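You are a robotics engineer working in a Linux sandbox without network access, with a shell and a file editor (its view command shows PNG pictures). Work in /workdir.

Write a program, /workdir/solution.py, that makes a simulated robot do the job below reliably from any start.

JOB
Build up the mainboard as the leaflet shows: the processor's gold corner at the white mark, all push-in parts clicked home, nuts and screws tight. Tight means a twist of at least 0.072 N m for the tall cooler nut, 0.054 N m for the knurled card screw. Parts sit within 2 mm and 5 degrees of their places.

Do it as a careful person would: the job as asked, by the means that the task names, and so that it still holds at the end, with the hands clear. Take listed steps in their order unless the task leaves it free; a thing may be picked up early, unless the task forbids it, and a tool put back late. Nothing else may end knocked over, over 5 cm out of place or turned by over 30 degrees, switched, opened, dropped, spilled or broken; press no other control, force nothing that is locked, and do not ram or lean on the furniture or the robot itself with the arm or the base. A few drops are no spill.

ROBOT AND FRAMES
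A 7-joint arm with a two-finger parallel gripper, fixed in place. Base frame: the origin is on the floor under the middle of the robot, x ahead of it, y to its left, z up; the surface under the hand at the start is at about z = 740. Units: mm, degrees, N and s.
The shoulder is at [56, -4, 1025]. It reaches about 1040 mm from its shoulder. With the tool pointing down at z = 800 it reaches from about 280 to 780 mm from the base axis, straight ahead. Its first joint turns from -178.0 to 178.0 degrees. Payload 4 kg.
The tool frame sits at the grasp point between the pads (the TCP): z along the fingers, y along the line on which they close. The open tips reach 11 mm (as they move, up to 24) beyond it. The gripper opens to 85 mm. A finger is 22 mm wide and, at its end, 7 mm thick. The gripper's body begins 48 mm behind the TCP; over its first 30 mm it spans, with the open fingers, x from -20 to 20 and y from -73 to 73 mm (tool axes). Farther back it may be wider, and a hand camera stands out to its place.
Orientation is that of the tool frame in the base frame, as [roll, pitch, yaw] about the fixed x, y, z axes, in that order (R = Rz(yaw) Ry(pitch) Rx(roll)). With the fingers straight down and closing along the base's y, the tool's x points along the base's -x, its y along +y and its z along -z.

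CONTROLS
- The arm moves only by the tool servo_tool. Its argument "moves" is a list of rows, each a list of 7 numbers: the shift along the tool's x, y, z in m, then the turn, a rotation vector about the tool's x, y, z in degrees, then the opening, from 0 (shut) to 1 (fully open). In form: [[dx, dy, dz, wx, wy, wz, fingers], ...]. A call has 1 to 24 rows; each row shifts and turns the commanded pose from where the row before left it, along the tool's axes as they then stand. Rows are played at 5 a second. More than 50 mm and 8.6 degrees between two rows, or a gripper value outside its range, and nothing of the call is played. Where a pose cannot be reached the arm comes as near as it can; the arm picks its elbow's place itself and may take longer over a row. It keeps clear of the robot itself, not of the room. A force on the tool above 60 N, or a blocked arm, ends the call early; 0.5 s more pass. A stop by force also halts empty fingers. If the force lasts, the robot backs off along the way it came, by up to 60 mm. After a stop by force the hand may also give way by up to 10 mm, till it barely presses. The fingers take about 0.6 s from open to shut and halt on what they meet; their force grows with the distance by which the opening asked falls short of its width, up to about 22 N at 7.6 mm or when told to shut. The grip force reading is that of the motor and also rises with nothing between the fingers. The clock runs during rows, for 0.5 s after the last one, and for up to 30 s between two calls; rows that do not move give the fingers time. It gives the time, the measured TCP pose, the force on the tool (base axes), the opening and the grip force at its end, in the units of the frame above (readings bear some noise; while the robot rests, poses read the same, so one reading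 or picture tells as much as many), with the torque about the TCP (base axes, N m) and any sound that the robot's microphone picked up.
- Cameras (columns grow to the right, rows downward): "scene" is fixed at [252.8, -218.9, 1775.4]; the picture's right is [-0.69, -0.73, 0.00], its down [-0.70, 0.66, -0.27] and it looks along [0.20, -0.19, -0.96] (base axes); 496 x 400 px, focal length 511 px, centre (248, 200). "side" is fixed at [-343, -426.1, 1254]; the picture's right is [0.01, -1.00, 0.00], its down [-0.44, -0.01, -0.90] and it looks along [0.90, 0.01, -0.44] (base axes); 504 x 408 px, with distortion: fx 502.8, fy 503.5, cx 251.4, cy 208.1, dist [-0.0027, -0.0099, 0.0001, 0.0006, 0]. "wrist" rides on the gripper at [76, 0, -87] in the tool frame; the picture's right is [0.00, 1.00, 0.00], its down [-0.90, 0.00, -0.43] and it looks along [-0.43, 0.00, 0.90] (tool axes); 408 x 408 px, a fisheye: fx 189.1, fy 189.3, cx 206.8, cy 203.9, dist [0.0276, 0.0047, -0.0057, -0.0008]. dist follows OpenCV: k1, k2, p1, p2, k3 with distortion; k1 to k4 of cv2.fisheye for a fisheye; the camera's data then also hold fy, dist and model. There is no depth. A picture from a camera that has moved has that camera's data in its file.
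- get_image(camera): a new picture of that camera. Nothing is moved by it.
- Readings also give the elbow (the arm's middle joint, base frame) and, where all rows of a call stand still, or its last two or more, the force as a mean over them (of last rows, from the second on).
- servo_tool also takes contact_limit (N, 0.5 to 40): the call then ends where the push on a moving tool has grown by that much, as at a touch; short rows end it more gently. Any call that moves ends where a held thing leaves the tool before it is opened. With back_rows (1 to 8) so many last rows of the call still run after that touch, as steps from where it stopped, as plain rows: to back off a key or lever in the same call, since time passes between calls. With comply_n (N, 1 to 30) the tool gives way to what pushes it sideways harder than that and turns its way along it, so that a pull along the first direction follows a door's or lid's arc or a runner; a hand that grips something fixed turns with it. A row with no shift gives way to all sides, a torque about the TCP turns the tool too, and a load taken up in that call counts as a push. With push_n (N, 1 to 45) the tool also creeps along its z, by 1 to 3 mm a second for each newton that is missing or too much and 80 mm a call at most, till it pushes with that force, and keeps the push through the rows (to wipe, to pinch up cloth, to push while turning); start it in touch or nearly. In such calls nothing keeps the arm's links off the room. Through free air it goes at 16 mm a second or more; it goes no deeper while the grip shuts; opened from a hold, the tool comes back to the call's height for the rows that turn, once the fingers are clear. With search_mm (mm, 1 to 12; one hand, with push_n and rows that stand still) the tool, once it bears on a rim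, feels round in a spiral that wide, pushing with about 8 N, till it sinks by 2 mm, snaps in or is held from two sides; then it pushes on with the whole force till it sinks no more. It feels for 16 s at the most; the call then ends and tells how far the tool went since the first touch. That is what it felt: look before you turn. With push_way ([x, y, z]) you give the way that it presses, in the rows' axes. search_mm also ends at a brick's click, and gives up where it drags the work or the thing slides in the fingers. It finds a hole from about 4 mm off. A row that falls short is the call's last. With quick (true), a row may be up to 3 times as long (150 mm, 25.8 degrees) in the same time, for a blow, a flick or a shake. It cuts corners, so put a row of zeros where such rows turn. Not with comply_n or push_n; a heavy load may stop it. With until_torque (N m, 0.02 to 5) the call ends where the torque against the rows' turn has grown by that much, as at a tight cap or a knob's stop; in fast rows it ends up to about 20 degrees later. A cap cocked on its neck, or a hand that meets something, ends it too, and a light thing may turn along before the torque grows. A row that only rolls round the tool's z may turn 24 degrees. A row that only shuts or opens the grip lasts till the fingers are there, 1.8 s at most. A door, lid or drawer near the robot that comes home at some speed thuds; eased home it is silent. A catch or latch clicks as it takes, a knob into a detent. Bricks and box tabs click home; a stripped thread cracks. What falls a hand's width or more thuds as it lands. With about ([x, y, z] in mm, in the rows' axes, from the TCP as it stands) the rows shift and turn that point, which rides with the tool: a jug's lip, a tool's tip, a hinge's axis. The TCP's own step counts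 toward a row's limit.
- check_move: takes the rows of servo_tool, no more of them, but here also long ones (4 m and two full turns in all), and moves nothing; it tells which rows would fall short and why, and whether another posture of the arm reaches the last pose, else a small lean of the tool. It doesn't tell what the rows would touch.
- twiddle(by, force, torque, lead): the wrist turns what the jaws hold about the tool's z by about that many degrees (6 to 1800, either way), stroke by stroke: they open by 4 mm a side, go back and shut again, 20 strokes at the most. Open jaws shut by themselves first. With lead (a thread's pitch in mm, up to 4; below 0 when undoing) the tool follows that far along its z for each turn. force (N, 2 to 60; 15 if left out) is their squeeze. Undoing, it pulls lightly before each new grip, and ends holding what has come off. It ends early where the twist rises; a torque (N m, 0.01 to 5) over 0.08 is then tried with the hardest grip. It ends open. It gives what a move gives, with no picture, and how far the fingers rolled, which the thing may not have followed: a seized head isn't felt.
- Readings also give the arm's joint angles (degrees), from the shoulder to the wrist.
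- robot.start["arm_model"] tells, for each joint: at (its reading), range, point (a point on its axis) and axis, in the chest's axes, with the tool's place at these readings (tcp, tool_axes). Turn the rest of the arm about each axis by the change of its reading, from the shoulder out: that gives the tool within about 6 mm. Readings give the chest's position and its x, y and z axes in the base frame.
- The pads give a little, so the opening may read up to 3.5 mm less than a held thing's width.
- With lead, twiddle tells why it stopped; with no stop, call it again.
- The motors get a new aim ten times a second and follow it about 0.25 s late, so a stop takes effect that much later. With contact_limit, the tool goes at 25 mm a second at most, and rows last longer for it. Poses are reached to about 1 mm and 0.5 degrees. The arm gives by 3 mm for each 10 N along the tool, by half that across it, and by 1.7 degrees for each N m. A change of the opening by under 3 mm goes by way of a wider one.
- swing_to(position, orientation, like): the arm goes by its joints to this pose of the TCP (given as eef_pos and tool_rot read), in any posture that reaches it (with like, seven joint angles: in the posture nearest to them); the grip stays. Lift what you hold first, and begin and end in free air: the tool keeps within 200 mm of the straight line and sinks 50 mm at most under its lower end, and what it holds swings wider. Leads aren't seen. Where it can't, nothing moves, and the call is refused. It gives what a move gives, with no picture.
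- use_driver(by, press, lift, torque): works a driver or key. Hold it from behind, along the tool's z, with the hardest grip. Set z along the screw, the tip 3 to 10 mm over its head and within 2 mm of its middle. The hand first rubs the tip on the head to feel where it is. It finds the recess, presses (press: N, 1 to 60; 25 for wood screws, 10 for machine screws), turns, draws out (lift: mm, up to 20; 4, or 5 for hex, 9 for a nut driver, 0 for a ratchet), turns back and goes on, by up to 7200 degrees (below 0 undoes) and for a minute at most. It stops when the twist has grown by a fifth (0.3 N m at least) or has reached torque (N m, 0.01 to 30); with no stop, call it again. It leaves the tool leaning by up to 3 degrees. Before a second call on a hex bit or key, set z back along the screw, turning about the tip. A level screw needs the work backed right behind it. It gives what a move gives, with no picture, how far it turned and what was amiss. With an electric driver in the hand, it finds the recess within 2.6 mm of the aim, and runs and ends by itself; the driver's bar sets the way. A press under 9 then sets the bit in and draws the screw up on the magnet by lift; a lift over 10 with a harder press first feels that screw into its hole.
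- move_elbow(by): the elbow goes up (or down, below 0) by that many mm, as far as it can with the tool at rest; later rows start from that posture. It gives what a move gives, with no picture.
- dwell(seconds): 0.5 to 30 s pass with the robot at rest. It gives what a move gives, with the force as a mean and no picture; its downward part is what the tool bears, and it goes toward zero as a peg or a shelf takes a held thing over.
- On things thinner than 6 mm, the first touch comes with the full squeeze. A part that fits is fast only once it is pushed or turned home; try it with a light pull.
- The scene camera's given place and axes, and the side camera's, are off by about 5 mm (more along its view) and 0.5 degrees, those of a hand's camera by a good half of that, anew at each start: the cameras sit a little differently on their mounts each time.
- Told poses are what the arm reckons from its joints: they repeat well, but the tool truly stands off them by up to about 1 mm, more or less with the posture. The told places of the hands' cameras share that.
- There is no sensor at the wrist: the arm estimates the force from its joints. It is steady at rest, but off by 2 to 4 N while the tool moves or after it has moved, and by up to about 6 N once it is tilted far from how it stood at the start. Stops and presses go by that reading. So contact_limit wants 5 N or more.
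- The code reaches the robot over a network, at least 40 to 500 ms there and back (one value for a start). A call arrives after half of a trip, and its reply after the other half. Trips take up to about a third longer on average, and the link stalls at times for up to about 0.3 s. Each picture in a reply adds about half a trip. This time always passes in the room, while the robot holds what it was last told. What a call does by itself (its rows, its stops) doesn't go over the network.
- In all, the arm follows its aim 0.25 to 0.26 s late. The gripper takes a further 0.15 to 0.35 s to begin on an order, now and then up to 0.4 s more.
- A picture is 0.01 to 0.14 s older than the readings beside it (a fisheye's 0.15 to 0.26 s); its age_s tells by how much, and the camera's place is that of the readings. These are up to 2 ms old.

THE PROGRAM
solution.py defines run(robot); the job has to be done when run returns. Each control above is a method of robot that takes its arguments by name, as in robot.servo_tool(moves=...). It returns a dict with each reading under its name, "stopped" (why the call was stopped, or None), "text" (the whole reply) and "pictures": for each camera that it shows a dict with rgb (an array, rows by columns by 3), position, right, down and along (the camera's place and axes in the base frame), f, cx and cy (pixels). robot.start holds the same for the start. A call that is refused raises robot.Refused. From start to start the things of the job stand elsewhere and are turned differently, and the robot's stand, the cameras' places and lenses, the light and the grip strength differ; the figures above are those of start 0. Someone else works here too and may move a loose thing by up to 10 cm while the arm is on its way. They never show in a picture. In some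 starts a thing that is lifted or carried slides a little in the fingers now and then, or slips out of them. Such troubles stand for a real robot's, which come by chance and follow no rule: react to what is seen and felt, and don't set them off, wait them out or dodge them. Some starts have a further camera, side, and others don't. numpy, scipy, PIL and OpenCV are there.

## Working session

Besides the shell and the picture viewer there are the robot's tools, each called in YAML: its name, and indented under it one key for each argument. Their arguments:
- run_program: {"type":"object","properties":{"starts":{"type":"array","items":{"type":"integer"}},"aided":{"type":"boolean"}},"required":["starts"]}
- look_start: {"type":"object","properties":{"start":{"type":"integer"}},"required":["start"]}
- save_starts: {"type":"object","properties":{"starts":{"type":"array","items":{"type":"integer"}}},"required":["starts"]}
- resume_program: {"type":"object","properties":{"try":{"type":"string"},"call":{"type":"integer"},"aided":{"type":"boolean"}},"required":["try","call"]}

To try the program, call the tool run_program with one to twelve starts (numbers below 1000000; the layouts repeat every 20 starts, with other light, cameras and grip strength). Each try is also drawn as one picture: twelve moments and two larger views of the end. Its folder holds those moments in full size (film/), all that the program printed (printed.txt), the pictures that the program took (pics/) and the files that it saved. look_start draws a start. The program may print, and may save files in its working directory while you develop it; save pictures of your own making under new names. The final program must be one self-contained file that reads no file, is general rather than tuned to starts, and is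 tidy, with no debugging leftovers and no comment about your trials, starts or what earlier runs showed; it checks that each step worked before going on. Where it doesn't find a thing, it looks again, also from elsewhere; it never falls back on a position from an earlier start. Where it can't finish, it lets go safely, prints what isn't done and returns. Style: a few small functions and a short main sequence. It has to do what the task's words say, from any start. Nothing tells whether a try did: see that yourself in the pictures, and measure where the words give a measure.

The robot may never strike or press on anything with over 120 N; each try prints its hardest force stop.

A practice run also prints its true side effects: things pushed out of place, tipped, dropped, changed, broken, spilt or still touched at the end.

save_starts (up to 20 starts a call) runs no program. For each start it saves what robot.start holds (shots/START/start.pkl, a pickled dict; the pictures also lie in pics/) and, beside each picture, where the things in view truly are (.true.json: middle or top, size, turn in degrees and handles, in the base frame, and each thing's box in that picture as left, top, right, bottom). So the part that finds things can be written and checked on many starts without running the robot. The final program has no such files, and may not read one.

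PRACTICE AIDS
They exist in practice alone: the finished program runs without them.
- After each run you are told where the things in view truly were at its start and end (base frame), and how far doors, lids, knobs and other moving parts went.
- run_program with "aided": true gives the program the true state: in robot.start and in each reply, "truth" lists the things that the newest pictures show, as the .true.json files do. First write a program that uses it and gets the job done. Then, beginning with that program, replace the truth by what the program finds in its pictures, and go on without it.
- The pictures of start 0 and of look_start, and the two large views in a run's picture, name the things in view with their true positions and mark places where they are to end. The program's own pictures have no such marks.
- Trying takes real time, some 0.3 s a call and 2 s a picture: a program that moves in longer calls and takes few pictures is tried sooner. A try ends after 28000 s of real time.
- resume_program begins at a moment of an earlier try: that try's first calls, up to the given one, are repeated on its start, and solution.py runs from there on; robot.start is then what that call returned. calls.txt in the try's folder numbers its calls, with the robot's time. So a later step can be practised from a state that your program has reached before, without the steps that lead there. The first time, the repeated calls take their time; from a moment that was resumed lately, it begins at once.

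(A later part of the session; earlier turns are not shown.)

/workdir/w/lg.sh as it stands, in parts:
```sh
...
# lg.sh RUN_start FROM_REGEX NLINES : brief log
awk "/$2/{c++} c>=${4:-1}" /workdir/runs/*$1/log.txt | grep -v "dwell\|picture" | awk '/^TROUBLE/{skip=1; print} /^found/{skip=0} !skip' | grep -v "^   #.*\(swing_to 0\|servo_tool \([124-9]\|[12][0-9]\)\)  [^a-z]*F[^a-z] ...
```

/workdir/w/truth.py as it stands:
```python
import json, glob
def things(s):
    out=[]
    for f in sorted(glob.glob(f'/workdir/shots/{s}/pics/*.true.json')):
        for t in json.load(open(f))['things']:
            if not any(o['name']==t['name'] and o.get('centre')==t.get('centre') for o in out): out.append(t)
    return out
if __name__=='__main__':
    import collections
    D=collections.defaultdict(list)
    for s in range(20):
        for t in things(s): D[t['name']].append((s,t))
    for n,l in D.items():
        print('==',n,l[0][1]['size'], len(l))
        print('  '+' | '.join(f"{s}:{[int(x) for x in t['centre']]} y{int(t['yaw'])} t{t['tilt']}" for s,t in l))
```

```bash
cd /workdir; ls runs | tr '\n' ' '; cat w/rv.py; cat w/lib.py; cat w/mem.py
```

```text
002_start1 003_start0 004_start0 005_start0 006_start0 007_start0 008_start0 008_start6 009_start1 009_start10 009_start2 009_start3 009_start4 009_start5 009_start7 009_start8 009_start9 010_start11 010_start12 010_start13 010_start14 010_start15 010_start16 010_start17 010_start18 010_start19 010_start20 010_start26 011_start24 011_start25 012_start40 012_start41 012_start42 012_start43 012_start45 012_start46 012_start47 012_start49 012_start50 012_start53 012_start55 012_start57 013_start60 013_start61 013_start62 013_start63 013_start64 013_start65 013_start66 013_start67 013_start68 013_start69 013_start70 013_start71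 014_start72 014_start73 014_start74 014_start75 014_start76 014_start77 014_start78 014_start79 015_start80 015_start81 015_start82 015_start83 015_start86 015_start89 015_start90 015_start92 015_start95 015_start97 015_start98 015_start99 016_start100 016_start103 016_start104 016_start106 016_start107 016_start108 016_start109 016_start110 016_start111 016_start113 016_start114 016_start117 from lib import *
def tcp_of(r):
    T=pose(r['eef_pos']); T[:3,:3]=Rotation.from_euler('xyz',r['tool_rot'],degrees=True).as_matrix(); return T
class Rec:
    def __init__(s,run):
        s.dir=glob.glob(f'/workdir/runs/*{run}')[-1]; s.d=load(s.dir+'/rec.pkl'); s.E=s.d['events']
        class F: start=s.d['start']
        s.w=w=World(F); w.mount,w.gain=s.d['mount'],s.d['gain']; lo,hi=s.d['table']; w.table.shape=Shape(('wood',False,lo[0],hi[0]),step=20); s.V={}
    def view(s,i):
        if i not in s.V:
            p,r,_=s.d['shots'][i]; p=dict(p,rgb=cv2.imdecode(p['rgb'],1))
            s.V[i]=View(p,Thing('hand',hand(round(r['grip_width'])),tcp_of(r)),s.w.lens,s.w.mount,s.w.gain)
        return s.V[i]
    def at(s,e):
        w=s.w
        for t,(n,p,st) in zip(w.things,e['things']): t.pose,t.state=p,st
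        w.level=w.board.pose[2,3]
        c=[t for t in w.things if t.name==e['name'] and t.pose is not None]; t=min(c,key=lambda t:norm((t.pose-e['pose'])[:3,3])); t.pose=e['pose']
        return w,t,[s.view(i) for i in e['shots']]
    def pick(s,tag=None,name=None): return [e for e in s.E if tag in(None,e['tag']) and (name is None or e['name']==name)]
    def show(s,e,px=300,size=None,dots=True):
        w,t,V=s.at(e)
        return [label(draw(v,[t]*dots,t.centre(),size or 2.2*t.shape.radius+25,px,w.others(t)),f"{e['tag']} {i}") for v,i in zip(V,e['shots'])]
import glob,pickle,sys,time
for _f in sorted(glob.glob('/workdir/src/[a-y]_*.py')): exec(compile(open(_f).read(),_f,'exec'))
from cam import save
from mos import tile
from truth import things as truth_things
np.set_printoptions(precision=2,suppress=True,linewidth=170)
def load(f): return pickle.load(open(f,'rb'))
def mkview(p):
    t,R=p['tcp']; T=pose(t); T[:3,:3]=R
    return View(p,Thing('hand',hand(round(p['grip'])),T),Lens(p),np.eye(4),(1,1.09,1.23))
def draw(view,things,centre,w,px=400,others=(),hand=True):
    centre=np.asarray(centre,float)
    d=unit(centre-view.eye); up=-view.pose[:3,1]; ex=unit(np.cross(d,up)); ey=np.cross(ex,d)
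    u,v=np.meshgrid((np.arange(px)+.5)/px*w-w/2,w/2-(np.arange(px)+.5)/px*w)
    im=sample(view.image,view.project(centre+u[...,None]*ex+v[...,None]*ey))
    im=(255*(im/255).clip(0,1)**.75).astype(np.uint8)
    for t in things:
        e=find_edges(view,t,[o for o in [*things,*others] if o is not t],1.5)
        r=e.points-view.eye; r=r*(norm(centre-view.eye)/(r@d))[:,None]+view.eye-centre
        wt=e.match(np.zeros(len(r)),.7)[1] if len(r) else []
        for q,k in zip(r,wt):
            cv2.circle(im,(int((q@ex/w+.5)*px),int((.5-q@ey/w)*px)),1,(0,255,0) if k>.3 else (255,0,255),-1)
    return im
def over(view,things,scale=1):
    im=cv2.resize((255*(view.image/255).clip(0,1)**.75).astype(np.uint8)[:320],None,fx=scale,fy=scale,interpolation=cv2.INTER_CUBIC)
    for t in things:
        e=find_edges(view,t,[o for o in things if o is not t],1.5)
        wt=e.match(np.zeros(len(e.points)),.7)[1] if len(e.points) else []
        for q,k in zip(((view.project(e.points)+.5)*scale).astype(int),wt):
            if q[1]<len(im): im[q[1],q[0]]=(0,255,0) if k>.3 else (255,0,255)
    return im
def label(im,t): cv2.putText(im,str(t),(3,14),0,.5,(255,255,0)); return im
def near(V,Xp,n=4):
    o=[(norm(Xp-v.eye),i) for i,v in enumerate(V) if norm(v.project(np.array(Xp,float))-[206,204])<175 and (v.project(np.array(Xp,float))[1]<220 or abs(v.project(np.array(Xp,float))[0]-200)<45 and v.project(np.array(Xp,float))[1]<290)]
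    return [V[i] for _,i in sorted(o)[:n]]
def fitdims(thing,views,others,sig=3,reaches=(5,3,2,1.5),show=True,hand=True):
    """frees every solid's bounds; pose stays"""
    sh=thing.shape; names=list(PAINTS); M=len(sh.low); lo,hi=sh.low.copy(),sh.high.copy(); drift=np.zeros(6*M)
    for reach in reaches:
        s=Shape(*[(names[p],r,l,h) for p,r,l,h in zip(sh.paint,sh.rod,lo,hi)],step=sh.step); t=Thing('',s,thing.pose)
        E=[find_edges(v,t,[*others]+[v.hand]*hand,reach) for v in views]; SL=[]
        for e in E:
            f=((carry(inv(t.pose),e.points)-s.low[e.solid])/(2*s.half[e.solid])); g=e.slope@t.pose[:3,:3]
            J=np.zeros((len(f),M,6)); J[np.arange(len(f)),e.solid]=np.c_[g*(1-f),g*f]; SL.append(J.reshape(len(f),6*M))
        K=np.eye(6*M)/sig**2
        for m in range(M):
            if s.half[m,2]<.2:
                a=np.zeros(6*M);a[6*m+2]=1;a[6*m+5]=-1;K+=np.outer(a,a)*1e4
            if s.rod[m]:
                a=np.zeros(6*M);a[6*m+np.array([0,3,1,4])]=[-1,1,1,-1];K+=np.outer(a,a)*1e4
        c,w=solve(E,SL,K,drift,reach); drift+=c; c=c.reshape(M,6); lo+=c[:,:3]; hi+=c[:,3:]; hi=np.maximum(hi,lo+.05)
    A=np.vstack(SL); sd=np.sqrt(np.diag(inv(A.T*w@A/.49+K))).reshape(M,6)
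    if show:
        print(thing.name,'q',w.mean().round(2))
        for m in range(M):
            f=lambda v,k:('%.1f'%v)+('?' if sd[m,k]>.3 else '')
            print(' ',m,names[sh.paint[m]],'rod' if sh.rod[m] else '', ' | '.join(f(lo[m,k],k)+' '+f(hi[m,k],k+3) for k in range(3)))
    return Thing(thing.name,Shape(*[(names[p],r,l,h) for p,r,l,h in zip(sh.paint,sh.rod,lo,hi)],step=sh.step),thing.pose)
def P(x,y,z,yaw): return pose((x,y,z),(0,0,yaw))
class Fake:
    def __init__(s,n): s.start=load(f'/workdir/shots/{n}/start.pkl')
import resource,sys,os
sys.argv=['fake.py',sys.argv[1]]
exec(open('/workdir/w/fake.py').read().split("if __name__")[0])
print('base',rss())
R=Robot(int(sys.argv[1])); print('robot',rss())
def wrap(n):
    f=getattr(lib,n)
    def g(*a,**k):
        r=f(*a,**k); print(n,rss(),flush=True); return r
    setattr(lib,n,g)
for n in('find_board','calibrate','measure_table','find_furniture','search','take_stock'): wrap(n)
w=lib.World(R); lib.look_round(w)
```

```bash
cd /workdir; for d in runs/016_*; do echo $d $(grep -h "^cpu" $d/log.txt) $(grep -c picture $d/log.txt) pics $(grep -c "^   #" $d/log.txt) calls $(stat -c %y $d/log.txt | cut -c12-19) $(grep -h "^stock" $d/log.txt | head -1 | cut -c1-15); done; python3 -c "import mujoco" ; free -m; nproc; ls runs/016_start111 | head -20; head -5 runs/016_start111/calls.txt
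```

```text
runs/016_start100 cpu 378.738343191 259 pics 1393 calls 21:50:45 stock; cpu 73 [
runs/016_start103 cpu 332.310716552 196 pics 1008 calls 21:38:32 stock; cpu 86 [
runs/016_start104 cpu 413.408557976 304 pics 1476 calls 21:56:16 stock; cpu 75 [
runs/016_start106 cpu 352.942180985 218 pics 1240 calls 21:52:04 stock; cpu 102
runs/016_start107 140 pics 653 calls 21:22:09 stock; cpu 102
runs/016_start108 cpu 422.095246646 287 pics 1316 calls 21:53:59 stock; cpu 104
runs/016_start109 cpu 424.283005525 279 pics 1476 calls 21:53:35 stock; cpu 127
runs/016_start110 70 pics 294 calls 21:01:08 stock; cpu 85 [
runs/016_start111 cpu 281.715651202 222 pics 1273 calls 21:48:01 stock; cpu 104
runs/016_start113 cpu 443.99533016 256 pics 1243 calls 21:52:35 stock; cpu 97 [
runs/016_start114 cpu 572.060887353 285 pics 1336 calls 21:55:43 stock; cpu 98 [
runs/016_start117 cpu 322.49461535 246 pics 1444 calls 21:50:07 stock; cpu 90 [
               total        used        free      shared  buff/cache   available
Mem:            3984         381        3225          13         613        3603
Swap:              0           0           0
2
calls.txt
film
film.png
log.txt
pics
printed.txt
rec.pkl
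solution.py
1 4.8 s servo_tool
2 5.8 s dwell
3 5.9 s get_image
4 9.4 s servo_tool
5 10.4 s dwell
```

```bash
cd /workdir; for s in 100 103 104 106 107 108 109 110 111 113 114 117; do echo "== $s"; awk '/^PLAN processor \[/{c++} c==1{print} /^PLAN beeper/{exit}' runs/016_start$s/log.txt | grep -v picture | awk '/FELT/{f=1} f' | grep "FELT\|SQUEEZE\|servo_tool 3  \|held\|SAID\|DROP\|entered\|sits" | head -9 | sed 's/  */ /g; s/ Tz [-0-9.]*//; s/ j3.*//; s/#[0-9]* t[0-9]* servo_tool 3//' | cut -c1-90 | tr '\n' '|' ; echo; done
```

```text
== 100
FELT deeper -0.50|  [300. -34.2 49.2] F [2.7 1.8 3.8] w 26.2|  [299.2 -35.5 47.2] F [2.5 1.4 0.3] w 42.2|SAID the hand missed the processor; looking again|  [299.2 -34.3 173.3] F [1.3 0.8 0. ] w 42.2|
== 103
FELT deeper 0.10|  [308.3 -17.8 49.5] F [1.9 0.3 1.7] w 26.5|SQUEEZE d-0.8 g26 w26.5 rise 1.7|  [307.8 -18.6 47.4] F [ 1.7 -1.1 -0.4] w 42.4|  [307.8 -18.8 46.1] F [-0.3 -0.8 0.7] w 30.9|SQUEEZE d0 g0 w30.9 rise 0.3|  [307.8 -18.8 46.1] F [ 0.1 -1.2 -0.5] w 42.0|  [307.5 -18.8 46.6] F [ 1.5 -1.5 1.3] w 31.3|DROP processor 4 7|
== 104

== 106

== 107
FELT deeper 0.19|  [300.6 -35.8 46.7] F [ 1.5 3.1 -0.7] w 30.8|held processor slide 0.5 q0.20 [-0.5 0.1 -0.1] [ 0. 0. -0.]|entered True|  [52. 28. 40.4] F [ 0.4 2.1 -3.5] w 42.5|sits processor True|
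== 108
FELT deeper -2.40|  [300.6 -33.9 50.3] F [2.1 2.1 2.6] w 25.6|SQUEEZE d-0.8 g26 w25.6 rise 1.6|  [300.7 -34.2 48.2] F [ 1.5 2.2 -0.7] w 41.8|  [300.3 -34.2 47.8] F [-0.3 0.9 -0.6] w 31.0|SQUEEZE d0 g0 w31.0 rise 0.0|  [300.4 -34.3 47.7] F [-0.1 0.6 -0.7] w 42.1|  [300.2 -34.7 47.3] F [ 0. 1.3 -1.5] w 31.0|held processor slide 1.4 q0.20 [-1.2 0.1 0.6] [-0. 0.1 0.1]|
== 109
FELT deeper 0.31|  [325. -23.7 46.1] F [-0.2 -0.9 -1. ] w 31.2|DROP processor 7 10|SAID dropped on purpose; looking again|  [97.3 18.4 74.5] F [ 1.4 -2.1 -1.9] w 63.1|  [ 97.3 18.5 168.9] F [-0.5 -2. -3.1] w 63.1|SAID the processor had to be drawn clear; looking again|  [165.1 26.7 174.8] F [-0.7 -1.9 -2.8] w 0.0|
== 110
FELT deeper 0.17|  [337. -13.4 49.5] F [3. 1.4 3.4] w 25.6|SQUEEZE d-0.8 g26 w25.6 rise 1.9|  [337.5 -15. 47.6] F [1.6 0.9 0. ] w 41.6|  [337. -14.1 46.7] F [0.8 0.6 0.2] w 30.8|SQUEEZE d0 g0 w30.8 rise 0.0|  [337. -14. 46.7] F [ 1. 0.6 -0.2] w 42.0|  [337.6 -13.9 46.8] F [ 1.8 0.1 -0.3] w 30.8|held processor slide 0.5 q0.33 [ 0.4 -0.1 0. ] [-0. 0. -0.1]|
== 111
FELT deeper -0.70|  [300.4 -34.4 46.9] F [0.8 0.9 2.4] w 30.7|held processor slide 0.4 q0.26 [-0.2 0.3 -0.1] [0. 0. 0.1]|entered True|  [53. 28.7 43.1] F [-0.7 -1.3 0.5] w 42.1|sits processor True|
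== 113
FELT deeper -0.96|  [329.2 -42.7 49.6] F [-1.9 1.4 3.1] w 25.9|SQUEEZE d-0.8 g26 w25.9 rise 1.9|  [328.5 -43.1 47.6] F [-2.1 0.7 0.3] w 42.0|  [328.7 -43. 46.9] F [-1.6 0.3 0. ] w 30.7|SQUEEZE d0 g0 w30.7 rise 0.0|  [328.6 -42.9 46.9] F [-1.7 0. -0.2] w 42.0|  [328.2 -43.1 46.5] F [-1.7 0.1 -0.9] w 31.2| #156 t380 servo_tool 14 [117.5 10.6 76.3] F [-1. -0.1 -0.7] w 25.9|
== 114

== 117
```

```bash
cd /workdir; cat w/in2.py | head -30; python3 w/in2.py 'processor seat' 01 | cut -c1-200 | head -40; grep -n "processor" runs/016_start117/log.txt | head -24 | cut -c1-170
```

```text
import sys,re,glob
for f in sorted(glob.glob('/workdir/runs/%s*/log.txt'%sys.argv[2])):
    L=open(f).read().split('\n')
    for i,l in enumerate(L):
        if re.match('INSTALL ('+sys.argv[1]+') ',l):
            g=re.findall(r'\[(.*?)\]',l); s=[float(x) for x in g[0].split()]; out=[]
            for k in L[i+1:i+12]:
                if not k.startswith('   #'): out.append(k[:14]); break
                m=re.match(r'\s+#(\d+) t(\d+) (\w+) (\d+) (\{.*\})? ?\[(.*?)\] F \[(.*?)\] Tz \S+ w (\S+)',k)
                if m and m[5] and "15}" not in m[5]:
                    p=[float(x)-y for x,y in zip(m[6].split(),s)]; out.append(('S' if 'search' in m[5] else 'P' if 'push' in m[5] else 'T')+'(%.1f %.1f %.1f)'%tuple(p)+'F%.0f'%float(m[7].split()[2])+''.join(' '+x for x in re.findall('snap|pop',k)))
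            print(f.split('/')[-2][9:],l[8:12],s,g[1] if len(g)>1 else '',' '.join(out))
42 proc [51.5, 28.2, 41.8] 0.0, -0.02, -1.0 T(0.5 -0.2 0.4)F-0 S(0.5 0.5 -0.4)F1
45 proc [51.9, 28.2, 42.7] 0.0, -0.0, -1.0 T(0.0 0.3 0.2)F1 S(-3.6 2.4 2.2)F9
47 proc [51.7, 28.4, 42.3] 0.01, 0.0, -1.0 T(0.1 0.1 0.2)F1 S(0.7 -0.8 0.1)F11
53 proc [50.9, 27.7, 42.6] 0.01, 0.0, -1.0 T(-0.5 0.4 0.2)F3 S(-0.5 0.3 0.1)F8
81 proc [51.7, 28.5, 41.6] 0.0, -0.01, -1.0 T(0.1 -0.2 0.8)F2 entered True
82 proc [52.0, 28.5, 42.6] 0.0, -0.04, -1.0 T(0.2 -0.2 0.8)F2 entered True
90 proc [51.8, 27.9, 42.4] 0.0, 0.0, -1.0 T(0.0 0.2 0.3)F1 entered True
92 proc [52.3, 30.2, 42.5] -0.0, -0.07, -1.0 T(-0.3 -0.4 2.1)F-0 S(1.7 -11.6 1.8)F8 entered False
92 proc [52.4, 29.9, 42.1] -0.0, -0.08, -1.0 T(0.2 -0.3 1.3)F1 S(-1.1 -7.9 1.9)F9 entered False
92 proc [52.3, 30.4, 42.2] -0.0, -0.08, -1.0 T(-0.2 -0.7 1.3)F2 S(-0.3 -2.2 0.9)F10 entered True
95 proc [53.6, 28.1, 42.8] -0.06, 0.0, -1.0 T(0.1 0.3 1.3)F1 S(-1.2 -0.3 0.8)F8 entered True
98 proc [51.6, 29.1, 42.6] 0.0, -0.01, -1.0 T(0.1 -0.6 0.5)F2 entered True
99 proc [51.1, 27.9, 42.0] 0.02, 0.0, -1.0 T(0.3 -0.1 1.3)F2 S(0.8 -0.7 1.7)F1 entered False
99 proc [51.0, 27.8, 41.9] 0.03, 0.0, -1.0 T(0.8 0.2 1.3)F1 S(1.0 -1.2 1.2)F1 entered False
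99 proc [50.9, 27.7, 41.6] 0.03, 0.0, -1.0 T(0.0 0.2 1.9)F1 S(0.6 -0.5 1.9)F1 entered False
99 proc [51.9, 27.9, 42.6] 0.01, 0.0, -1.0 T(0.8 0.1 0.3)F1 entered True
103 proc [51.9, 28.0, 41.8] 0.0, 0.01, -1.0 T(0.2 -0.3 0.8)F2 entered True
104 proc [52.0, 28.1, 42.3] 0.0, 0.0, -1.0 T(0.1 -0.2 0.2)F1 entered True
106 proc [52.0, 27.8, 42.0] 0.0, 0.0, -1.0 T(0.3 0.4 0.6)F-1 entered True
107 proc [52.8, 28.0, 41.8] -0.0, 0.0, -1.0 T(-0.1 -0.4 1.6)F1 S(-0.7 0.3 0.3)F9 entered True
108 proc [53.4, 28.1, 45.3] -0.0, 0.0, -1.0 T(-1.4 0.0 -1.6)F0 entered True
109 proc [52.7, 28.0, 41.9] -0.0, 0.0, -1.0 T(0.4 0.3 0.6)F1 entered True
110 proc [52.2, 27.4, 42.6] 0.0, -0.0, -1.0 T(0.1 0.3 0.4)F0 entered True
111 proc [52.9, 28.1, 43.1] -0.0, 0.0, -1.0 T(-0.1 0.4 -0.1)F1 entered True
113 proc [53.7, 28.1, 42.3] -0.0, -0.0, -1.0 T(-0.6 0.2 1.0)F0 entered True
114 proc [52.2, 27.9, 42.3] 0.0, -0.0, -1.0 T(0.1 0.3 0.7)F3 entered True
117 proc [51.9, 27.7, 42.9] 0.0, 0.0, -1.0 T(-0.1 1.1 1.9)F2 S(3.4 -0.6 1.7)F6 entered False
144:PLAN processor [301.2 -30.3  23.3] up [0.0, 0.0, 1.0] -> seat cost 0.0+0.8+14.9 w30.0 z [-0.0, 0.0, -1.0] out 0 ['graphics card'] cpu 0
179:PLAN processor [301.2 -30.3  23.3] up [0.0, 0.0, 1.0] -> seat cost 0.0+0.8+2.9 w30.0 z [-0.0, 0.0, -1.0] out 0 [] cpu 0
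183:confirm processor True q0.34 moved [ 0.1  0.2 -0. ] [ 0.1 -0.   0. ]
214:SAID the hand missed the processor; looking again
217:TROUBLE processor
288:found processor [300.7 -24.9  23. ] [0.02, -0.0, 1.0] mark 46 pics 18 cpu 19 TRUE [([302.0, -25.0, 23.0], 0)]
289:PLAN processor [300.7 -24.9  23. ] up [0.02, -0.0, 1.0] -> seat cost 0.0+0.8+2.9 w30.0 z [0.02, -0.0, -1.0] out 0 [] cpu 0
293:confirm processor True q0.25 moved [ 0.1 -0.2 -0.2] [ 0.1 -0.1  0.1]
311:SAID the hand missed the processor; looking again
314:TROUBLE processor
385:found processor [302.4 -24.5  23.1] [0.02, 0.01, 1.0] mark 40 pics 18 cpu 19 TRUE [([302.0, -24.0, 23.0], 0)]
386:PLAN processor [302.4 -24.5  23.1] up [0.02, 0.01, 1.0] -> seat cost 0.0+3.5+2.9 w30.0 z [0.02, 0.01, -1.0] out 0 [] cpu 0
390:confirm processor True q0.36 moved [ 0.   0.2 -0. ] [0.  0.  0.1]
407:DROP processor 8 11
413:TROUBLE processor
484:found processor [159.5  23.1   3.8] [-0.04, 0.14, 0.99] mark 101 pics 18 cpu 11 TRUE [([160.0, 23.0, 4.0], 4)]
485:PLAN processor [159.5  23.1   5.8] up [-0.04, 0.14, 0.99] -> seat cost 0.0+0.6+2.9 w30.0 z [-0.15, 0.01, -0.99] out 0 [] cpu 0
489:confirm processor True q0.28 moved [-0.   0.2 -1.5] [ 0.7 -1.1 -0.2]
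508:held processor slide 0.4 q0.21 [0.3 0.1 0.2] [-0.  -0.   0.1]
511:INSTALL processor seat tool at [51.9 27.7 42.9] z [0.0, 0.0, -1.0]
521:SAID the processor is no longer in the hand; looking again
525:TROUBLE processor
596:found processor [52.3 27.7 19.4] [0.0, -0.02, 1.0] mark 143 pics 18 cpu 11 TRUE [([53.0, 27.0, 19.0], 0)]
597:PLAN processor [52.3 27.7 19.4] up [0.0, -0.02, 1.0] -> seat cost 0.0+1.7+2.9 w30.0 z [0.0, -0.02, -1.0] out 0 [] cpu 0
```

```bash
cd /workdir; S() { sed 's/  */ /g; s/ Tz [-0-9.]*//; s/ j3 [-0-9]*//' | cut -c1-${1:-170}; }; grep -B12 -A1 "t2274 " runs/016_start113/log.txt | S; echo; grep -B10 -A1 "t2208 " runs/016_start117/log.txt | S; echo;  grep -B14 -A1 "t1228 " runs/016_start109/log.txt | S; echo;  grep -B22 -A1 "t1445 " runs/016_start109/log.txt | S
```

```text
PLAN memory card [270.8 67.1 22.5] up [-0.01, -0.0, 1.0] -> seat cost 0.0+0.3+0.3 w3.6 z [-0.01, -0.0, -1.0] out 0 [] cpu 0
 #929 t2257 servo_tool 24 [271.5 67.7 111. ] F [-2.3 -0.1 0.9] w 16.1 
 #930 t2258 servo_tool 1 [271. 68. 111.4] F [-2. -0.7 0.6] w 16.1 
 #931 t2260 dwell 0 [271.1 67.9 111.3] F [-1.9 -0.7 0.6] w 16.1 
 #932 picture 201
confirm memory card True q0.26 moved [ 0.2 -0. 0. ] [ 0.1 0.3 -0. ]
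 #933 t2262 servo_tool 1 [271.3 67.4 83.2] F [-1.6 -1.7 -0.5] w 16.1 
 #934 t2264 dwell 0 [271.3 67.4 83.1] F [-1.3 -1.7 -0.4] w 16.1 
 #935 t2266 servo_tool 1 {'contact_limit': 9} [271.2 66.7 47.7] F [-2.3 -1.6 -0.6] w 16.1 
 #936 t2268 dwell 0 [271.1 66.7 48. ] F [-2.4 -1.7 -0.7] w 16.1 
 #937 t2269 servo_tool 1 [271.4 68.3 47.2] F [-2.6 -1.3 -0.9] w 16.1 
 #938 t2271 servo_tool 3 [271.4 68.3 47.4] F [-2.5 -1.1 -0.9] w 3.6 
 #939 t2274 servo_tool 1 {'contact_limit': 15} [271.3 67.5 72.9] F [-2.3 -1.5 -1. ] w 0.0 stopped in row 1: the held thing left the tool; the commanded pose is now the me
SAID the part slipped out of the hand; looking again

 #1078 t2194 dwell 0 [245.6 128.4 112.6] F [ 1.9 -0.5 -0.8] w 16.1 
 #1079 picture 189
confirm memory card True q0.22 moved [-0. -0.1 -0.1] [-0. 0.1 -0. ]
 #1080 t2197 servo_tool 1 [245.3 129.3 82.6] F [-1.3 1.5 -0.9] w 16.1 
 #1081 t2198 dwell 0 [245.4 129. 82.5] F [-1.5 2.1 -1.1] w 16.1 
 #1082 t2200 servo_tool 1 [245.9 128.4 81.8] F [ 2.3 0.7 -1.5] w 16.1 
 #1083 t2202 servo_tool 1 {'contact_limit': 9} [259.5 129.8 50.1] F [1.1 0.8 0.6] w 16.1 
 #1084 t2203 dwell 0 [259.3 130. 50.4] F [0.8 0.6 0.4] w 16.1 
 #1085 t2205 servo_tool 3 [259.3 129.9 50.4] F [1.4 1. 0.6] w 4.0 
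 #1086 t2207 servo_tool 1 {'contact_limit': 15} [259.5 129.7 75.6] F [ 0.2 0.9 -1.4] w 0.0 
 #1087 t2208 servo_tool 2 [259.8 128.8 74.2] F [-1.2 -0.4 0. ] w 0.0 stopped in row 1: the held thing left the tool; the commanded pose is now the measured one
SAID the part slipped out of the hand; looking again

 #630 picture 112
found chipset sink [-349.3 -11.2 5.8] [0.01, -0.0, 1.0] mark 313 pics 2 cpu 2 TRUE [([-350.0, -12.0, 8.0], 0)]
PLAN chipset sink [-349.3 -11.2 8.5] up [0.01, -0.0, 1.0] -> seat cost 0.0+0.3+0.9 w35.0 z [0.01, -0.01, -1.0] out 0 [] cpu 1
 #631 t1212 servo_tool 8 [-348.9 -10.1 94.7] F [ 0.3 0. -0.9] w 46.9 
 #632 t1213 dwell 0 [-349. -10.4 94.3] F [ 0.2 0. -1.2] w 46.9 
 #633 picture 113
confirm chipset sink True q0.42 moved [-0.2 0. 0.6] [-0.1 -0.1 0.9]
 #634 t1215 servo_tool 1 [-350.6 -10.8 65.2] F [-1.7 1.8 -1.4] w 46.9 
 #635 t1216 dwell 0 [-350.6 -10.8 65.2] F [-1.5 0.5 -0.4] w 46.9 
 #636 t1217 servo_tool 1 [-349.9 -10.4 63.8] F [-0.4 0.5 -3.2] w 46.9 
 #637 t1219 servo_tool 1 {'contact_limit': 9} [-349.8 -11.6 29.2] F [-1.6 -0.2 -1.3] w 46.9 
 #638 t1220 dwell 0 [-349.9 -11.4 29.6] F [-1.9 0.1 -1.4] w 46.9 
 #639 t1222 servo_tool 3 [-349.9 -11.4 29.6] F [-1.6 0.2 -1.1] w 35.2 
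 #640 t1224 servo_tool 1 {'contact_limit': 15} [-350.1 -11.4 54.4] F [ 0.8 0.7 -1.7] w 35.2 
 #641 t1228 servo_tool 14 [-75.6 -61.4 65. ] F [-1.7 -0.2 -0.7] w 0.0 stopped in row 14: the held thing left the tool; the commanded pose is now the measured one
SAID the part slipped out of the hand; looking again

 #733 t1411 swing_to 0 [-367.2 -15.2 109.7] F [-1.5 -1.4 -2. ] w 46.9 
 #734 t1412 servo_tool 1 [-367.1 -15.2 109.6] F [-1.5 -1.4 -1.7] w 46.9 
 #735 t1413 dwell 0 [-367.1 -15.2 109.6] F [-1.5 -1.6 -2. ] w 46.9 
 #736 picture 135
 #737 t1419 servo_tool 21 [-310.6 10.4 109.9] F [ 0. -1.5 -1.2] w 46.9 
 #738 t1420 dwell 0 [-310.5 10.4 109.8] F [ 1.2 -1.2 -1.2] w 46.9 
 #739 picture 136
confirm chipset sink True q0.41 moved [0.1 0.4 0. ] [-136. -117.5 -2.3]
PLAN chipset sink [-341.9 5.3 17.8] up [1.0, -0.0, -0.03] -> seat cost 2.4+2.8+0.3 w35.0 z [-0.69, 0.05, -0.72] out 0 [] cpu 0
 #740 t1426 servo_tool 12 [-295.7 2.2 82.5] F [-2.3 -2.2 0.1] w 46.9 
 #741 t1427 dwell 0 [-296. 2. 82.3] F [-2.5 -1. -0.1] w 46.9 
 #742 picture 137
confirm chipset sink True q0.26 moved [-0.1 -0. -0. ] [ 0.3 -0.2 -0.3]
 #743 t1429 servo_tool 1 [-296.9 2.5 51.7] F [-2.3 -1.3 -0.1] w 46.9 
 #744 t1430 dwell 0 [-296.8 2.4 51.9] F [-2.7 -1.3 -0.1] w 46.9 
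 #745 t1431 servo_tool 1 [-296.9 2.5 52.7] F [-3.1 0.6 -2.2] w 46.9 
 #746 t1433 servo_tool 1 {'contact_limit': 9} [-320.5 3.3 26.8] F [-3.2 -1.3 -0.8] w 46.9 
 #747 t1435 dwell 0 [-320.3 3.5 27.1] F [-3.1 -1.3 -0.9] w 46.9 
 #748 t1437 servo_tool 3 [-320.3 3.4 27. ] F [-2.8 -2.6 -1.3] w 35.2 
 #749 t1438 servo_tool 1 {'contact_limit': 15} [-320.5 3.2 51.8] F [-2.6 -0.5 0. ] w 34.8 
 #750 t1440 servo_tool 1 [-320.4 3.3 92.5] F [-0.8 0.1 -0.5] w 34.8 
 #751 t1443 swing_to 0 [-186.2 -43.6 53.6] F [14.5 3.4 23.2] w 35.2 
 #752 t1445 swing_to 0 [-173.5 -63.6 60.7] F [-4.9 -2.6 -1.7] w 0.0 stopped: the held thing left the tool; the commanded pose is now the measured one
SAID the part slipped out of the hand; looking again
```

```bash
cd /workdir; grep -h "^confirm" runs/016*/log.txt | awk '{n=$2; if($3=="sink"||$3=="card"||$3=="cell"){n=$2$3; r=$4;q=$5}else{r=$3;q=$4}; c[n" "r]++; if(r=="False") s[n]=s[n]" "q} END{for(k in c)print k,c[k]; for(k in s) print k,s[k]}' | sort; grep -h "^held" runs/016*/log.txt | awk '{n=$2; for(i=1;i<=NF;i++) if($i=="slide") s[n]=s[n]" "$(i+1)"/"substr($(i+2),3)} END{for(k in s) print k,s[k]}' | cut -c1-420
```

```text
beeper True 17
chipsetsink  q0.60 q0.39 q0.59 q0.07 q0.47 q0.41 q0.49
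chipsetsink False 7
chipsetsink True 33
coincell  q0.19 q0.24 q0.18 q0.07 q0.11
coincell False 5
coincell True 17
fan True 21
graphicscard True 18
memorycard  q0.03 q0.02
memorycard False 2
memorycard True 45
networkcard True 17
nut  q0.21 q0.21
nut False 2
nut True 20
processor  q0.18 q0.23 q0.25
processor False 3
processor True 28
processorsink  q0.02 q0.03
processorsink False 2
processorsink True 9
regulatorsink  q0.23 q0.34 q0.15 q0.37 q0.37 q0.33 q0.08
regulatorsink False 7
regulatorsink True 32
screw  q0.04 q0.11 q0.03
screw False 3
screw True 10
processor  1.0/.40 0.3/.26 0.5/.27 0.5/.47 0.3/.31 0.6/.47 0.5/.20 1.4/.20 1.3/.20 0.5/.48 0.5/.33 0.4/.26 0.7/.48 1.3/.24 0.5/.26 1.4/.44 0.4/.21
coin  0.7/.30 0.3/.28 0.2/.21 0.3/.27 0.1/.35 5.7/.30 0.4/.21 1.0/.27 0.1/.27 0.9/.36 0.0/.20
beeper  0.7/.37 0.5/.33 0.9/.38 1.7/.52 1.4/.52 0.8/.35 0.3/.25 1.4/.45 0.4/.39 0.4/.32 0.3/.32 0.8/.30
fan  1.1/.43 0.8/.46 2.5/.36 1.1/.52 1.1/.52 0.1/.35 0.5/.49
network  1.1/.37 0.8/.31 1.1/.26 2.0/.31 0.8/.37 0.6/.47 0.3/.24 0.6/.50 0.8/.35
nut  0.6/.37 0.2/.27 0.6/.23 0.6/.45 0.2/.30 0.6/.22 0.0/.14 0.4/.21 0.5/.23 0.5/.24 1.8/.21
graphics  1.0/.53 1.0/.24 0.7/.56 0.9/.38 1.6/.28 0.4/.55 1.1/.39 0.5/.43 0.6/.39 0.8/.39
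chipset  0.8/.45 0.3/.27 1.5/.52 0.7/.32 0.5/.29 0.8/.65 5.7/.36 0.3/.36 5.4/.22 0.0/.05 0.9/.29 0.3/.50 1.2/.38 0.8/.48 0.6/.58 0.3/.28
regulator  1.5/.60 0.9/.56 0.2/.33 0.7/.49 2.7/.23 0.3/.22 1.7/.46 0.9/.44 0.8/.33 0.6/.49 0.6/.21 1.1/.54 0.5/.45 3.8/.28 0.4/.34 0.0/.02 0.1/.19 0.3/.29 1.0/.45 0.5/.31
memory  0.6/.39 0.9/.41 0.9/.39 0.5/.41 0.4/.43 0.5/.31 0.6/.28 0.7/.34 0.4/.24 0.3/.36 0.7/.40 0.3/.39 1.8/.46 0.5/.26 0.5/.29 0.7/.22 0.4/.29 0.9/.40 0.7/.42 0.7/.45 1.2/.37 1.3/.37 0.5/.37 0.4/.41 0.6/.33 0.6/.40 0.4/.32 1.0/.38 0.8/.23
screw  0.0/.00 0.6/.37 1.1/.46 1.4/.46 1.0/.42 0.3/.23
```

```bash
cd /workdir; cat w/sv.py | cut -c1-220; cat w/build.py; cat w/truth.py; cat w/pl.py | cut -c1-200; cat w/ed.py
```

```text
from lib import *
import os
RUN={n:glob.glob(f'/workdir/runs/0[01][09]_start{ {0:20,6:26}.get(n,n)}/survey.pkl')[0] for n in range(20)}
def tcp_of(r):
    T=pose(r['eef_pos']); T[:3,:3]=Rotation.from_euler('xyz',r['tool_rot'],degrees=True).as_matrix(); return T
def loadsv(n):
    shots,bp=load(RUN[n]); w=World(Fake(n)); w.gain=guess_gain(shots[0][0]['rgb']); w.board.pose=bp
    return w,[View(p,Thing('hand',hand(round(r['grip_width'])),tcp_of(r)),w.lens,w.mount,w.gain) for p,r in shots]
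def calsv(n):
    w,V=loadsv(n); w.mount,w.board.pose=load('/workdir/w/cal20.pkl')[n]; w.level=w.board.pose[2,3]; measure_table(w,V[:11])
    w.gain=white_balance(V[3:11],[w.board,w.table])
    for v in V: v.correct(w.mount,w.gain)
    return w,V
def topdown(w,V,x0=-520,x1=520,y0=-280,y1=330,s=.75,z=0):
    u,v=np.meshgrid(np.arange(x0,x1,1/s),np.arange(y1,y0,-1/s)); Xp=carry(w.board.pose,np.dstack([u,v,0*u+z]))
    A=0;W=1e-30
    for view in V:
        px=view.project(Xp); dep=view.render([])[0][view.lens.index(px)]>1000; d=Xp-view.eye; c=abs(d[...,2])/norm(d,axis=2)
        wt=dep*c**60; A=A+sample(view.image,px)*wt[...,None]; W=W+wt
    return (255*(A/W[...,None]/255).clip(0,1)**.8).astype(np.uint8)
NAMES={'long memory card':'memory card','processor heat sink':'processor sink','small cooler fan':'fan','long regulator heat sink':'regulator sink','square chipset heat sink':'chipset sink','tall cooler nut':'nut','knurl
KIND={k.name:k for k in FURNITURE+PARTS}
def refs(n): return [Thing(k.name,k.shape,p,k) for a,p,q in load('/workdir/w/ref.pkl')[n] for k in [KIND[NAMES.get(a,a)]]]
import glob,sys
src=''.join(open(f).read() for f in sorted(glob.glob('/workdir/src/[a-y]_*.py')))
for f in sys.argv[1:]: src+='\n\n'+open(f).read()
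open('/workdir/solution.py','w').write(src.rstrip()+'\n')
import json, glob
def things(s):
    out=[]
    for f in sorted(glob.glob(f'/workdir/shots/{s}/pics/*.true.json')):
        for t in json.load(open(f))['things']:
            if not any(o['name']==t['name'] and o.get('centre')==t.get('centre') for o in out): out.append(t)
    return out
if __name__=='__main__':
    import collections
    D=collections.defaultdict(list)
    for s in range(20):
        for t in things(s): D[t['name']].append((s,t))
    for n,l in D.items():
        print('==',n,l[0][1]['size'], len(l))
        print('  '+' | '.join(f"{s}:{[int(x) for x in t['centre']]} y{int(t['yaw'])} t{t['tilt']}" for s,t in l))
from sv import *
from multiprocessing import Pool
def mkworld(n):
    w,V=calsv(n); R=refs(n)
    for t in [*w.furniture.values(),*w.parts]:
        r=next(r for r in R if r.name==t.name); R.remove(r); t.pose=r.pose
        if t.shape.rod.all(): t.pose=t.pose@spin(Z,np.degrees(np.arctan2(-t.pose[2,0],t.pose[2,1])))
    w.furniture['rack'].shape=RACK
    for k in ('memory card','processor','coin cell'):
        for t,h in zip([t for t in w.parts if t.name==k],homes(w,PART[k])): t.pose=h; t.state='home'
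    return w
def sim(w,part,seats,log,chain=()):
    for k in range(7):
        bed_down(w,part); t0=time.time(); pick,put=Planner(w,part,seats,chain).plan(); dt=time.time()-t0
        bl=pick.blockers+put.blockers+(shut_in(w,part,seats) if put.seat else [])
        if bl:
            log.append(f'[{part.name[:4]} blocked by {bl[0].name[:4]}]'); sim(w,bl[0],None,log,(*chain,part)); continue
        seat=put.seat; part.pose=put.frame; c=pick.cost+put.cost+pick.grasp.cost
        if not seat or c>7 or dt>5:
            log.append(f"{part.name[:4]}{'>seat' if seat else '>%d,%d'%tuple(carry(inv(w.board.pose),part.centre())[:2])} c{pick.cost:.0f}+{put.cost:.0f}+{pick.grasp.cost:.0f}"+(f' t{dt:.0f}' if dt>2 
        part.state='seated' if seat else 'loose'
        if seat or seats is None: return
    raise Trouble('loop '+part.name)
def why(w,part,frame=None,seat=False):
    import collections
    pl=Planner(w,part); C=collections.Counter(); frame=part.pose if frame is None else frame; O=pl.obstacles
    def worst(g): g=np.where(pl.movable,9,g); k=g.argmin(); return O.owner[k].name+str(k-list(O.owner).index(O.owner[k])),g[k]
    for g in part.kind.grasps:
        tool=w.arm.eased(frame@g.tool,7)[0]
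        if tool[2,2]>.2: continue
        closed=Thing('',hand(round(g.width)),tool); op=Thing('',hand(round(min(g.width+6,85))),tool)
        if w.arm.posture(tool)[0] is None: r='reach'
        elif worst(O.gaps(closed))[1]<-.3: r='closed '+worst(O.gaps(closed))[0]
        elif pl.access(frame,g,seat=seat): r='OK'
        elif pl.access(frame,g,trapped=True): r='trapped'
        elif Obstacles([part.at(frame)]).room(op,-40*tool[:3,2])<1: r='self'
        elif worst(O.gaps(op,-40*tool[:3,2]))[1]<-.3: r='open '+worst(O.gaps(op,-40*tool[:3,2]))[0]
        else: r='other'
        C[r]+=1
    return dict(C)
def go(n):
    w=mkworld(n); log=[]; t0=time.time()
    for kind in PARTS:
        for part,(x,y,z,yaw) in zip([p for p in w.parts if p.kind is kind],kind.seats):
            seat=w.board.pose@P(x,y,z,yaw)
            try: sim(w,part,seat,log)
            except Trouble as e: log.append('!!!'+str(e)+str(part.pose[2,:3].round(1))+str({k:v for k,v in why(w,part).items() if k[:2]!='cl' or 'table' in k})); part.pose=seat; part.state='seated'
    return f'{n} ({time.time()-t0:.0f}s): '+'; '.join(log)
if __name__=='__main__':
    with Pool(2) as p:
        for r in p.imap(go,[int(a) for a in sys.argv[1:]] or range(20)): print(r,flush=True)
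def sub(f,a,b):
    f='/workdir/src/'+f if '/' not in f else f
    s=open(f).read(); assert s.count(a)==1,(f,a,s.count(a)); open(f,'w').write(s.replace(a,b))
def cut(f,a,b,new):
    f='/workdir/src/'+f if '/' not in f else f
    s=open(f).read(); i=s.index(a); j=s.index(b,i) if b else len(s); open(f,'w').write(s[:i]+new+s[j:])
```

```bash
cd /workdir; cat w/fake.py | cut -c1-220; cat w/bench.py | cut -c1-200 | head -40
```

```text
"""kinematic stand-in for dry runs: python3 fake.py LAYOUT [slip=name,name] [dev files]"""
import sys,os,glob,pickle,time
os.makedirs('/tmp/fk%s'%sys.argv[1],exist_ok=True); os.chdir('/tmp/fk%s'%sys.argv[1]); sys.path.insert(0,'/workdir/w')
from pl import *
import lib
class Refused(Exception): pass
class Robot:
    Refused=Refused
    def __init__(s,n,slips=(),moves=()):
        s.T=mkworld(n); s.start=dict(Fake(n).start); s.pic=s.start['pictures']['wrist']; s.arm=s.T.arm; s.tcp=s.arm.tcp; s.q=np.array(s.start['joint angles']); s.w=85.; s.held=None; s.t=0; s.slips=list(slips); s.moves=li
        s.cam=inv(s.tcp)@View(s.pic,None,s.T.lens,np.eye(4),(1,1,1)).told; s.turned=0; s.hits=set()
        for p in s.T.parts: bed_down(s.T,p)
        s.T.leaflet.shape=Shape(box('white', -210, 210, 0, 2, 0, 300), box('white', -214, 214, 2, 130, -4, 300), step=6)
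    def reply(s,stopped=None,text='',**k):
        return dict({'stopped':stopped,'text':text,'clock':s.t,'eef_pos':s.tcp[:3,3].tolist(),'tool_rot':Rotation.from_matrix(s.tcp[:3,:3]).as_euler('xyz',degrees=True).tolist(),'ft_force':[0,0,0],'torque':[0,0,0],'grip_
    def seat(s,p):
        for x,y,z,yaw in p.kind.seats:
            S=s.T.board.pose@P(x,y,z,yaw); d=(p.pose-S)[:3,3]
            if norm(d[:2])<4 and p.pose[2,2]>.99 and d[2]<p.kind.depths[0]+4: return S,d
        return None,None
    def check(s):
        p=s.held and s.held[0]; O=Obstacles(s.T.others(p))
        for t in [Thing('hand',hand(round(s.w)),s.tcp)]+([p] if p and s.seat(p)[0] is None else []):
            g=O.gaps(t,enough=0)
            if g.min()<-1 and (t.name,O.owner[g.argmin()].name) not in s.hits and not(t.name=='hand' and s.w<1):
                s.hits.add((t.name,O.owner[g.argmin()].name)); print(f'   !! t{s.t:.0f} {t.name} in {O.owner[g.argmin()].name}{g.argmin()-list(O.owner).index(O.owner[g.argmin()])} by {-g.min():.1f} tcp',carry(inv(s.T.boa
    def put(s,tool):
        q=s.arm.posture(tool)[0]
        if q is None:
            wr=norm(tool[:3,3]-WRIST*tool[:3,2]-s.arm.shoulder)
            if wr>734: print('   !! out of reach',wr); return False
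        else: s.q=q
        if s.held: s.dist+=norm((tool-s.tcp)[:2,3]); s.held[0].pose=tool@s.held[1]
        s.tcp=tool; return True
    def drop(s,p,rad=40):
        for k in range(200):
            f=spin(Z,s.r.uniform(0,360))@resting(p.shape,p.kind.stances[s.r.integers(max(1,len(p.kind.stances)-('card' in p.name)))],s.T.level)
            f[:2,3]+=p.centre()[:2]+s.r.normal(0,rad+k,2)-carry(f,p.shape.centre)[:2]; c=carry(inv(s.T.board.pose),carry(f,p.shape.centre))
            if Obstacles(s.T.others(p,s.T.table)).room(p.at(f))>3 and c[0]>-380 and c[1]>-200 and c[1]<200 and c[0]<400: break
        p.pose=f; print(f'   ** {p.name} now at',c,f[2,:3])
    def slip(s):
        if s.held and s.held[0].name in s.slips and s.dist>60:
            p=s.held[0]; s.slips.remove(p.name); s.drop(p); s.held=None; s.w=0; return True
    def fingers(s,want):
        if s.held:
            if want>s.w+1: 
                p=s.held[0]; s.held=None; S,d=s.seat(p)
                if S is not None: print(f'   t{s.t:.0f} {p.name} released at',s.T.board.pose[:3,:3].T@d,'tilt %.1f'%np.degrees(np.arccos(min(1,p.pose[2,2]))),'yaw %.1f'%((yaw_of(inv(S)@p.pose)+p.kind.repeat/2)%p.kind.rep
                else:
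                    h=carry(p.pose,p.shape.hull)[:,2].min()-s.T.level; print(f'   t{s.t:.0f} {p.name} put down {h:.1f} over the table',p.pose[2,:3])
                    if h<8: p.pose=pose(-h*Z)@p.pose
            else: return
        if want<s.w:
            for p in s.T.parts:
                L=carry(inv(s.tcp)@p.pose,np.vstack([p.shape.skin()[0],p.shape.rims()[:,:3]])); e=tip(min(s.w,20+want))
                for _ in range(2):
                    m=(abs(L[:,0])<11)&(L[:,2]<e)&(L[:,2]>e-37)&(abs(L[:,1])<s.w/2)
                    if m.any(): e=tip(np.ptp(L[m,1]))
                if m.sum()>1 and np.ptp(L[m,1])>want:
                    s.w=np.ptp(L[m,1]); s.held=p,pose(-Y*(L[m,1].max()+L[m,1].min())/2)@inv(s.tcp)@p.pose; s.dist=0; s.turned=0; s.snapped=False; return
        s.w=want
    def servo_tool(s,moves,contact_limit=None,push_n=None,**k):
        assert 1<=len(moves)<=24; s.t+=.7; text=''
        if s.moves and not s.held and s.t>150:
            p=next(p for p in s.T.parts if p.name==s.moves[0])
            if norm((p.centre()-s.tcp[:3,3])[:2])<150: s.moves.pop(0); s.drop(p)
        for r in moves:
            assert norm(r[:3])<=.05 and (norm(r[3:6])<=8.6 or norm(r[:5])==0 and abs(r[5])<=24) and 0<=r[6]<=1 and all(type(a) in(int,float) for a in r),r
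            s.t+=.2; s.fingers(r[6]*85); end=s.tcp@pose(np.array(r[:3])*1000,r[3:6])
            for tool in between(s.tcp,end,int(norm(r[:3])*1000/(.5 if contact_limit else 15))+2)[1:]:
                down=tool[2,3]<s.tcp[2,3]-.01
                if not s.put(tool): return s.reply()
                if s.slip(): return s.reply('the held thing left the tool')
                if contact_limit and down:
                    if s.held:
                        p=s.held[0]; S,d=s.seat(p)
                        if S is not None and d[2]<0: return s.reply('force','heard: snap' if 0<p.kind.click<20 else '')
                        if S is None and carry(p.pose,p.shape.hull)[:,2].min()<s.T.level-.3: return s.reply('force')
                    elif s.w<1 and Obstacles(s.T.parts).room(Thing('',hand(0),s.tcp))<0: return s.reply('force')
                if not contact_limit: s.check()
            s.check()
        if push_n and push_n>25: text='heard: snap'
        return s.reply(text=text)
    def swing_to(s,position,orientation,like):
        T=pose(position); T[:3,:3]=Rotation.from_euler('xyz',orientation,degrees=True).as_matrix(); s.t+=abs(s.q-like).max()/20+1
        for q in np.linspace(s.q,like,30):
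            s.put(s.arm.tool_at(q)); s.check()
            if s.slip(): return s.reply('the held thing left the tool')
        s.put(T); return s.reply()
    def dwell(s,seconds): s.t+=seconds+.3; return s.reply()
    def twiddle(s,by,**k):
        s.t+=58; s.turned+=by; w=s.w
        for a in range(-120,121,20):
            T=s.tcp; s.tcp=T@spin(Z,a); s.check(); s.tcp=T
        s.fingers(w+8 if s.held else w); return s.reply('the twist rose' if s.turned>2000 else None,**{'fingers rolled':by})
    def get_image(s,camera):
        C=s.tcp@s.cam; p=dict(s.pic,position=C[:3,3],right=C[:3,0],down=C[:3,1],along=C[:3,2]); H=Thing('hand',hand(round(s.w)),s.tcp)
        v=View(p,H,s.T.lens,s.T.mount,(1,1,1)); dep,paint=v.render(s.T.others()); col=np.array([c[1] for c in PAINTS.values()],np.float32)[paint]
        pts=np.zeros((len(dep),3)); pts[s.T.lens.free]=s.T.lens.rays@v.pose[:3,:3].T; pts=(pts*dep[:,None]).reshape(-1,408,3)
        nrm=unit(np.cross(np.gradient(pts,axis=0),np.gradient(pts,axis=1))).reshape(-1,3); col*=(.72+.33*abs(nrm@unit(np.array([.2,.3,1]))))[:,None]; col[dep==0]=30
        col[(paint==1)&(dep>600)]=(150,148,140)
        col=col.reshape(-1,408,3); pad=Thing('',PADS,s.tcp)
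        im=cv2.GaussianBlur(col,(0,0),.7)+s.r.normal(0,2,col.shape); p["rgb"]=np.pad(im.clip(0,255).astype(np.uint8),((0,408-len(im)),(0,0),(0,0))); s.t+=.4
        return {'pictures':{'wrist':p}}
if __name__=='__main__':
    opt=dict(a.split('=') for a in sys.argv[2:] if '=' in a); f=lambda k:[x.replace('_',' ') for x in opt.get(k,'').split(',') if x]
    R=Robot(int(sys.argv[1]),f('slip'),f('move'))
    for a in sys.argv[2:]:
        if a.endswith('.py'): exec(compile(open('/workdir/w/'+a).read(),a,'exec'),lib.__dict__)
    t0=time.time(); lib.run(R); print('sim %.0f s, real %.0f s'%(R.t,time.time()-t0))
from rv import *
NAME={'processor sink':'processor heat sink','nut':'tall cooler nut','fan':'small cooler fan','chipset sink':'square chipset heat sink','regulator sink':'long regulator heat sink','memory card':'long 
def true_centre(R,i,t):
    c=[np.array(x['centre']) for x in R.d['shots'][i][2] or [] if x['name']==NAME.get(t.name,t.name)]
    return min(c,key=lambda c:norm(c-t.centre())) if c else np.full(3,np.nan)
RUNS=['012_start%d'%n for n in (40,41,42,43,45,46,47,49,50,53,55,57)]
```

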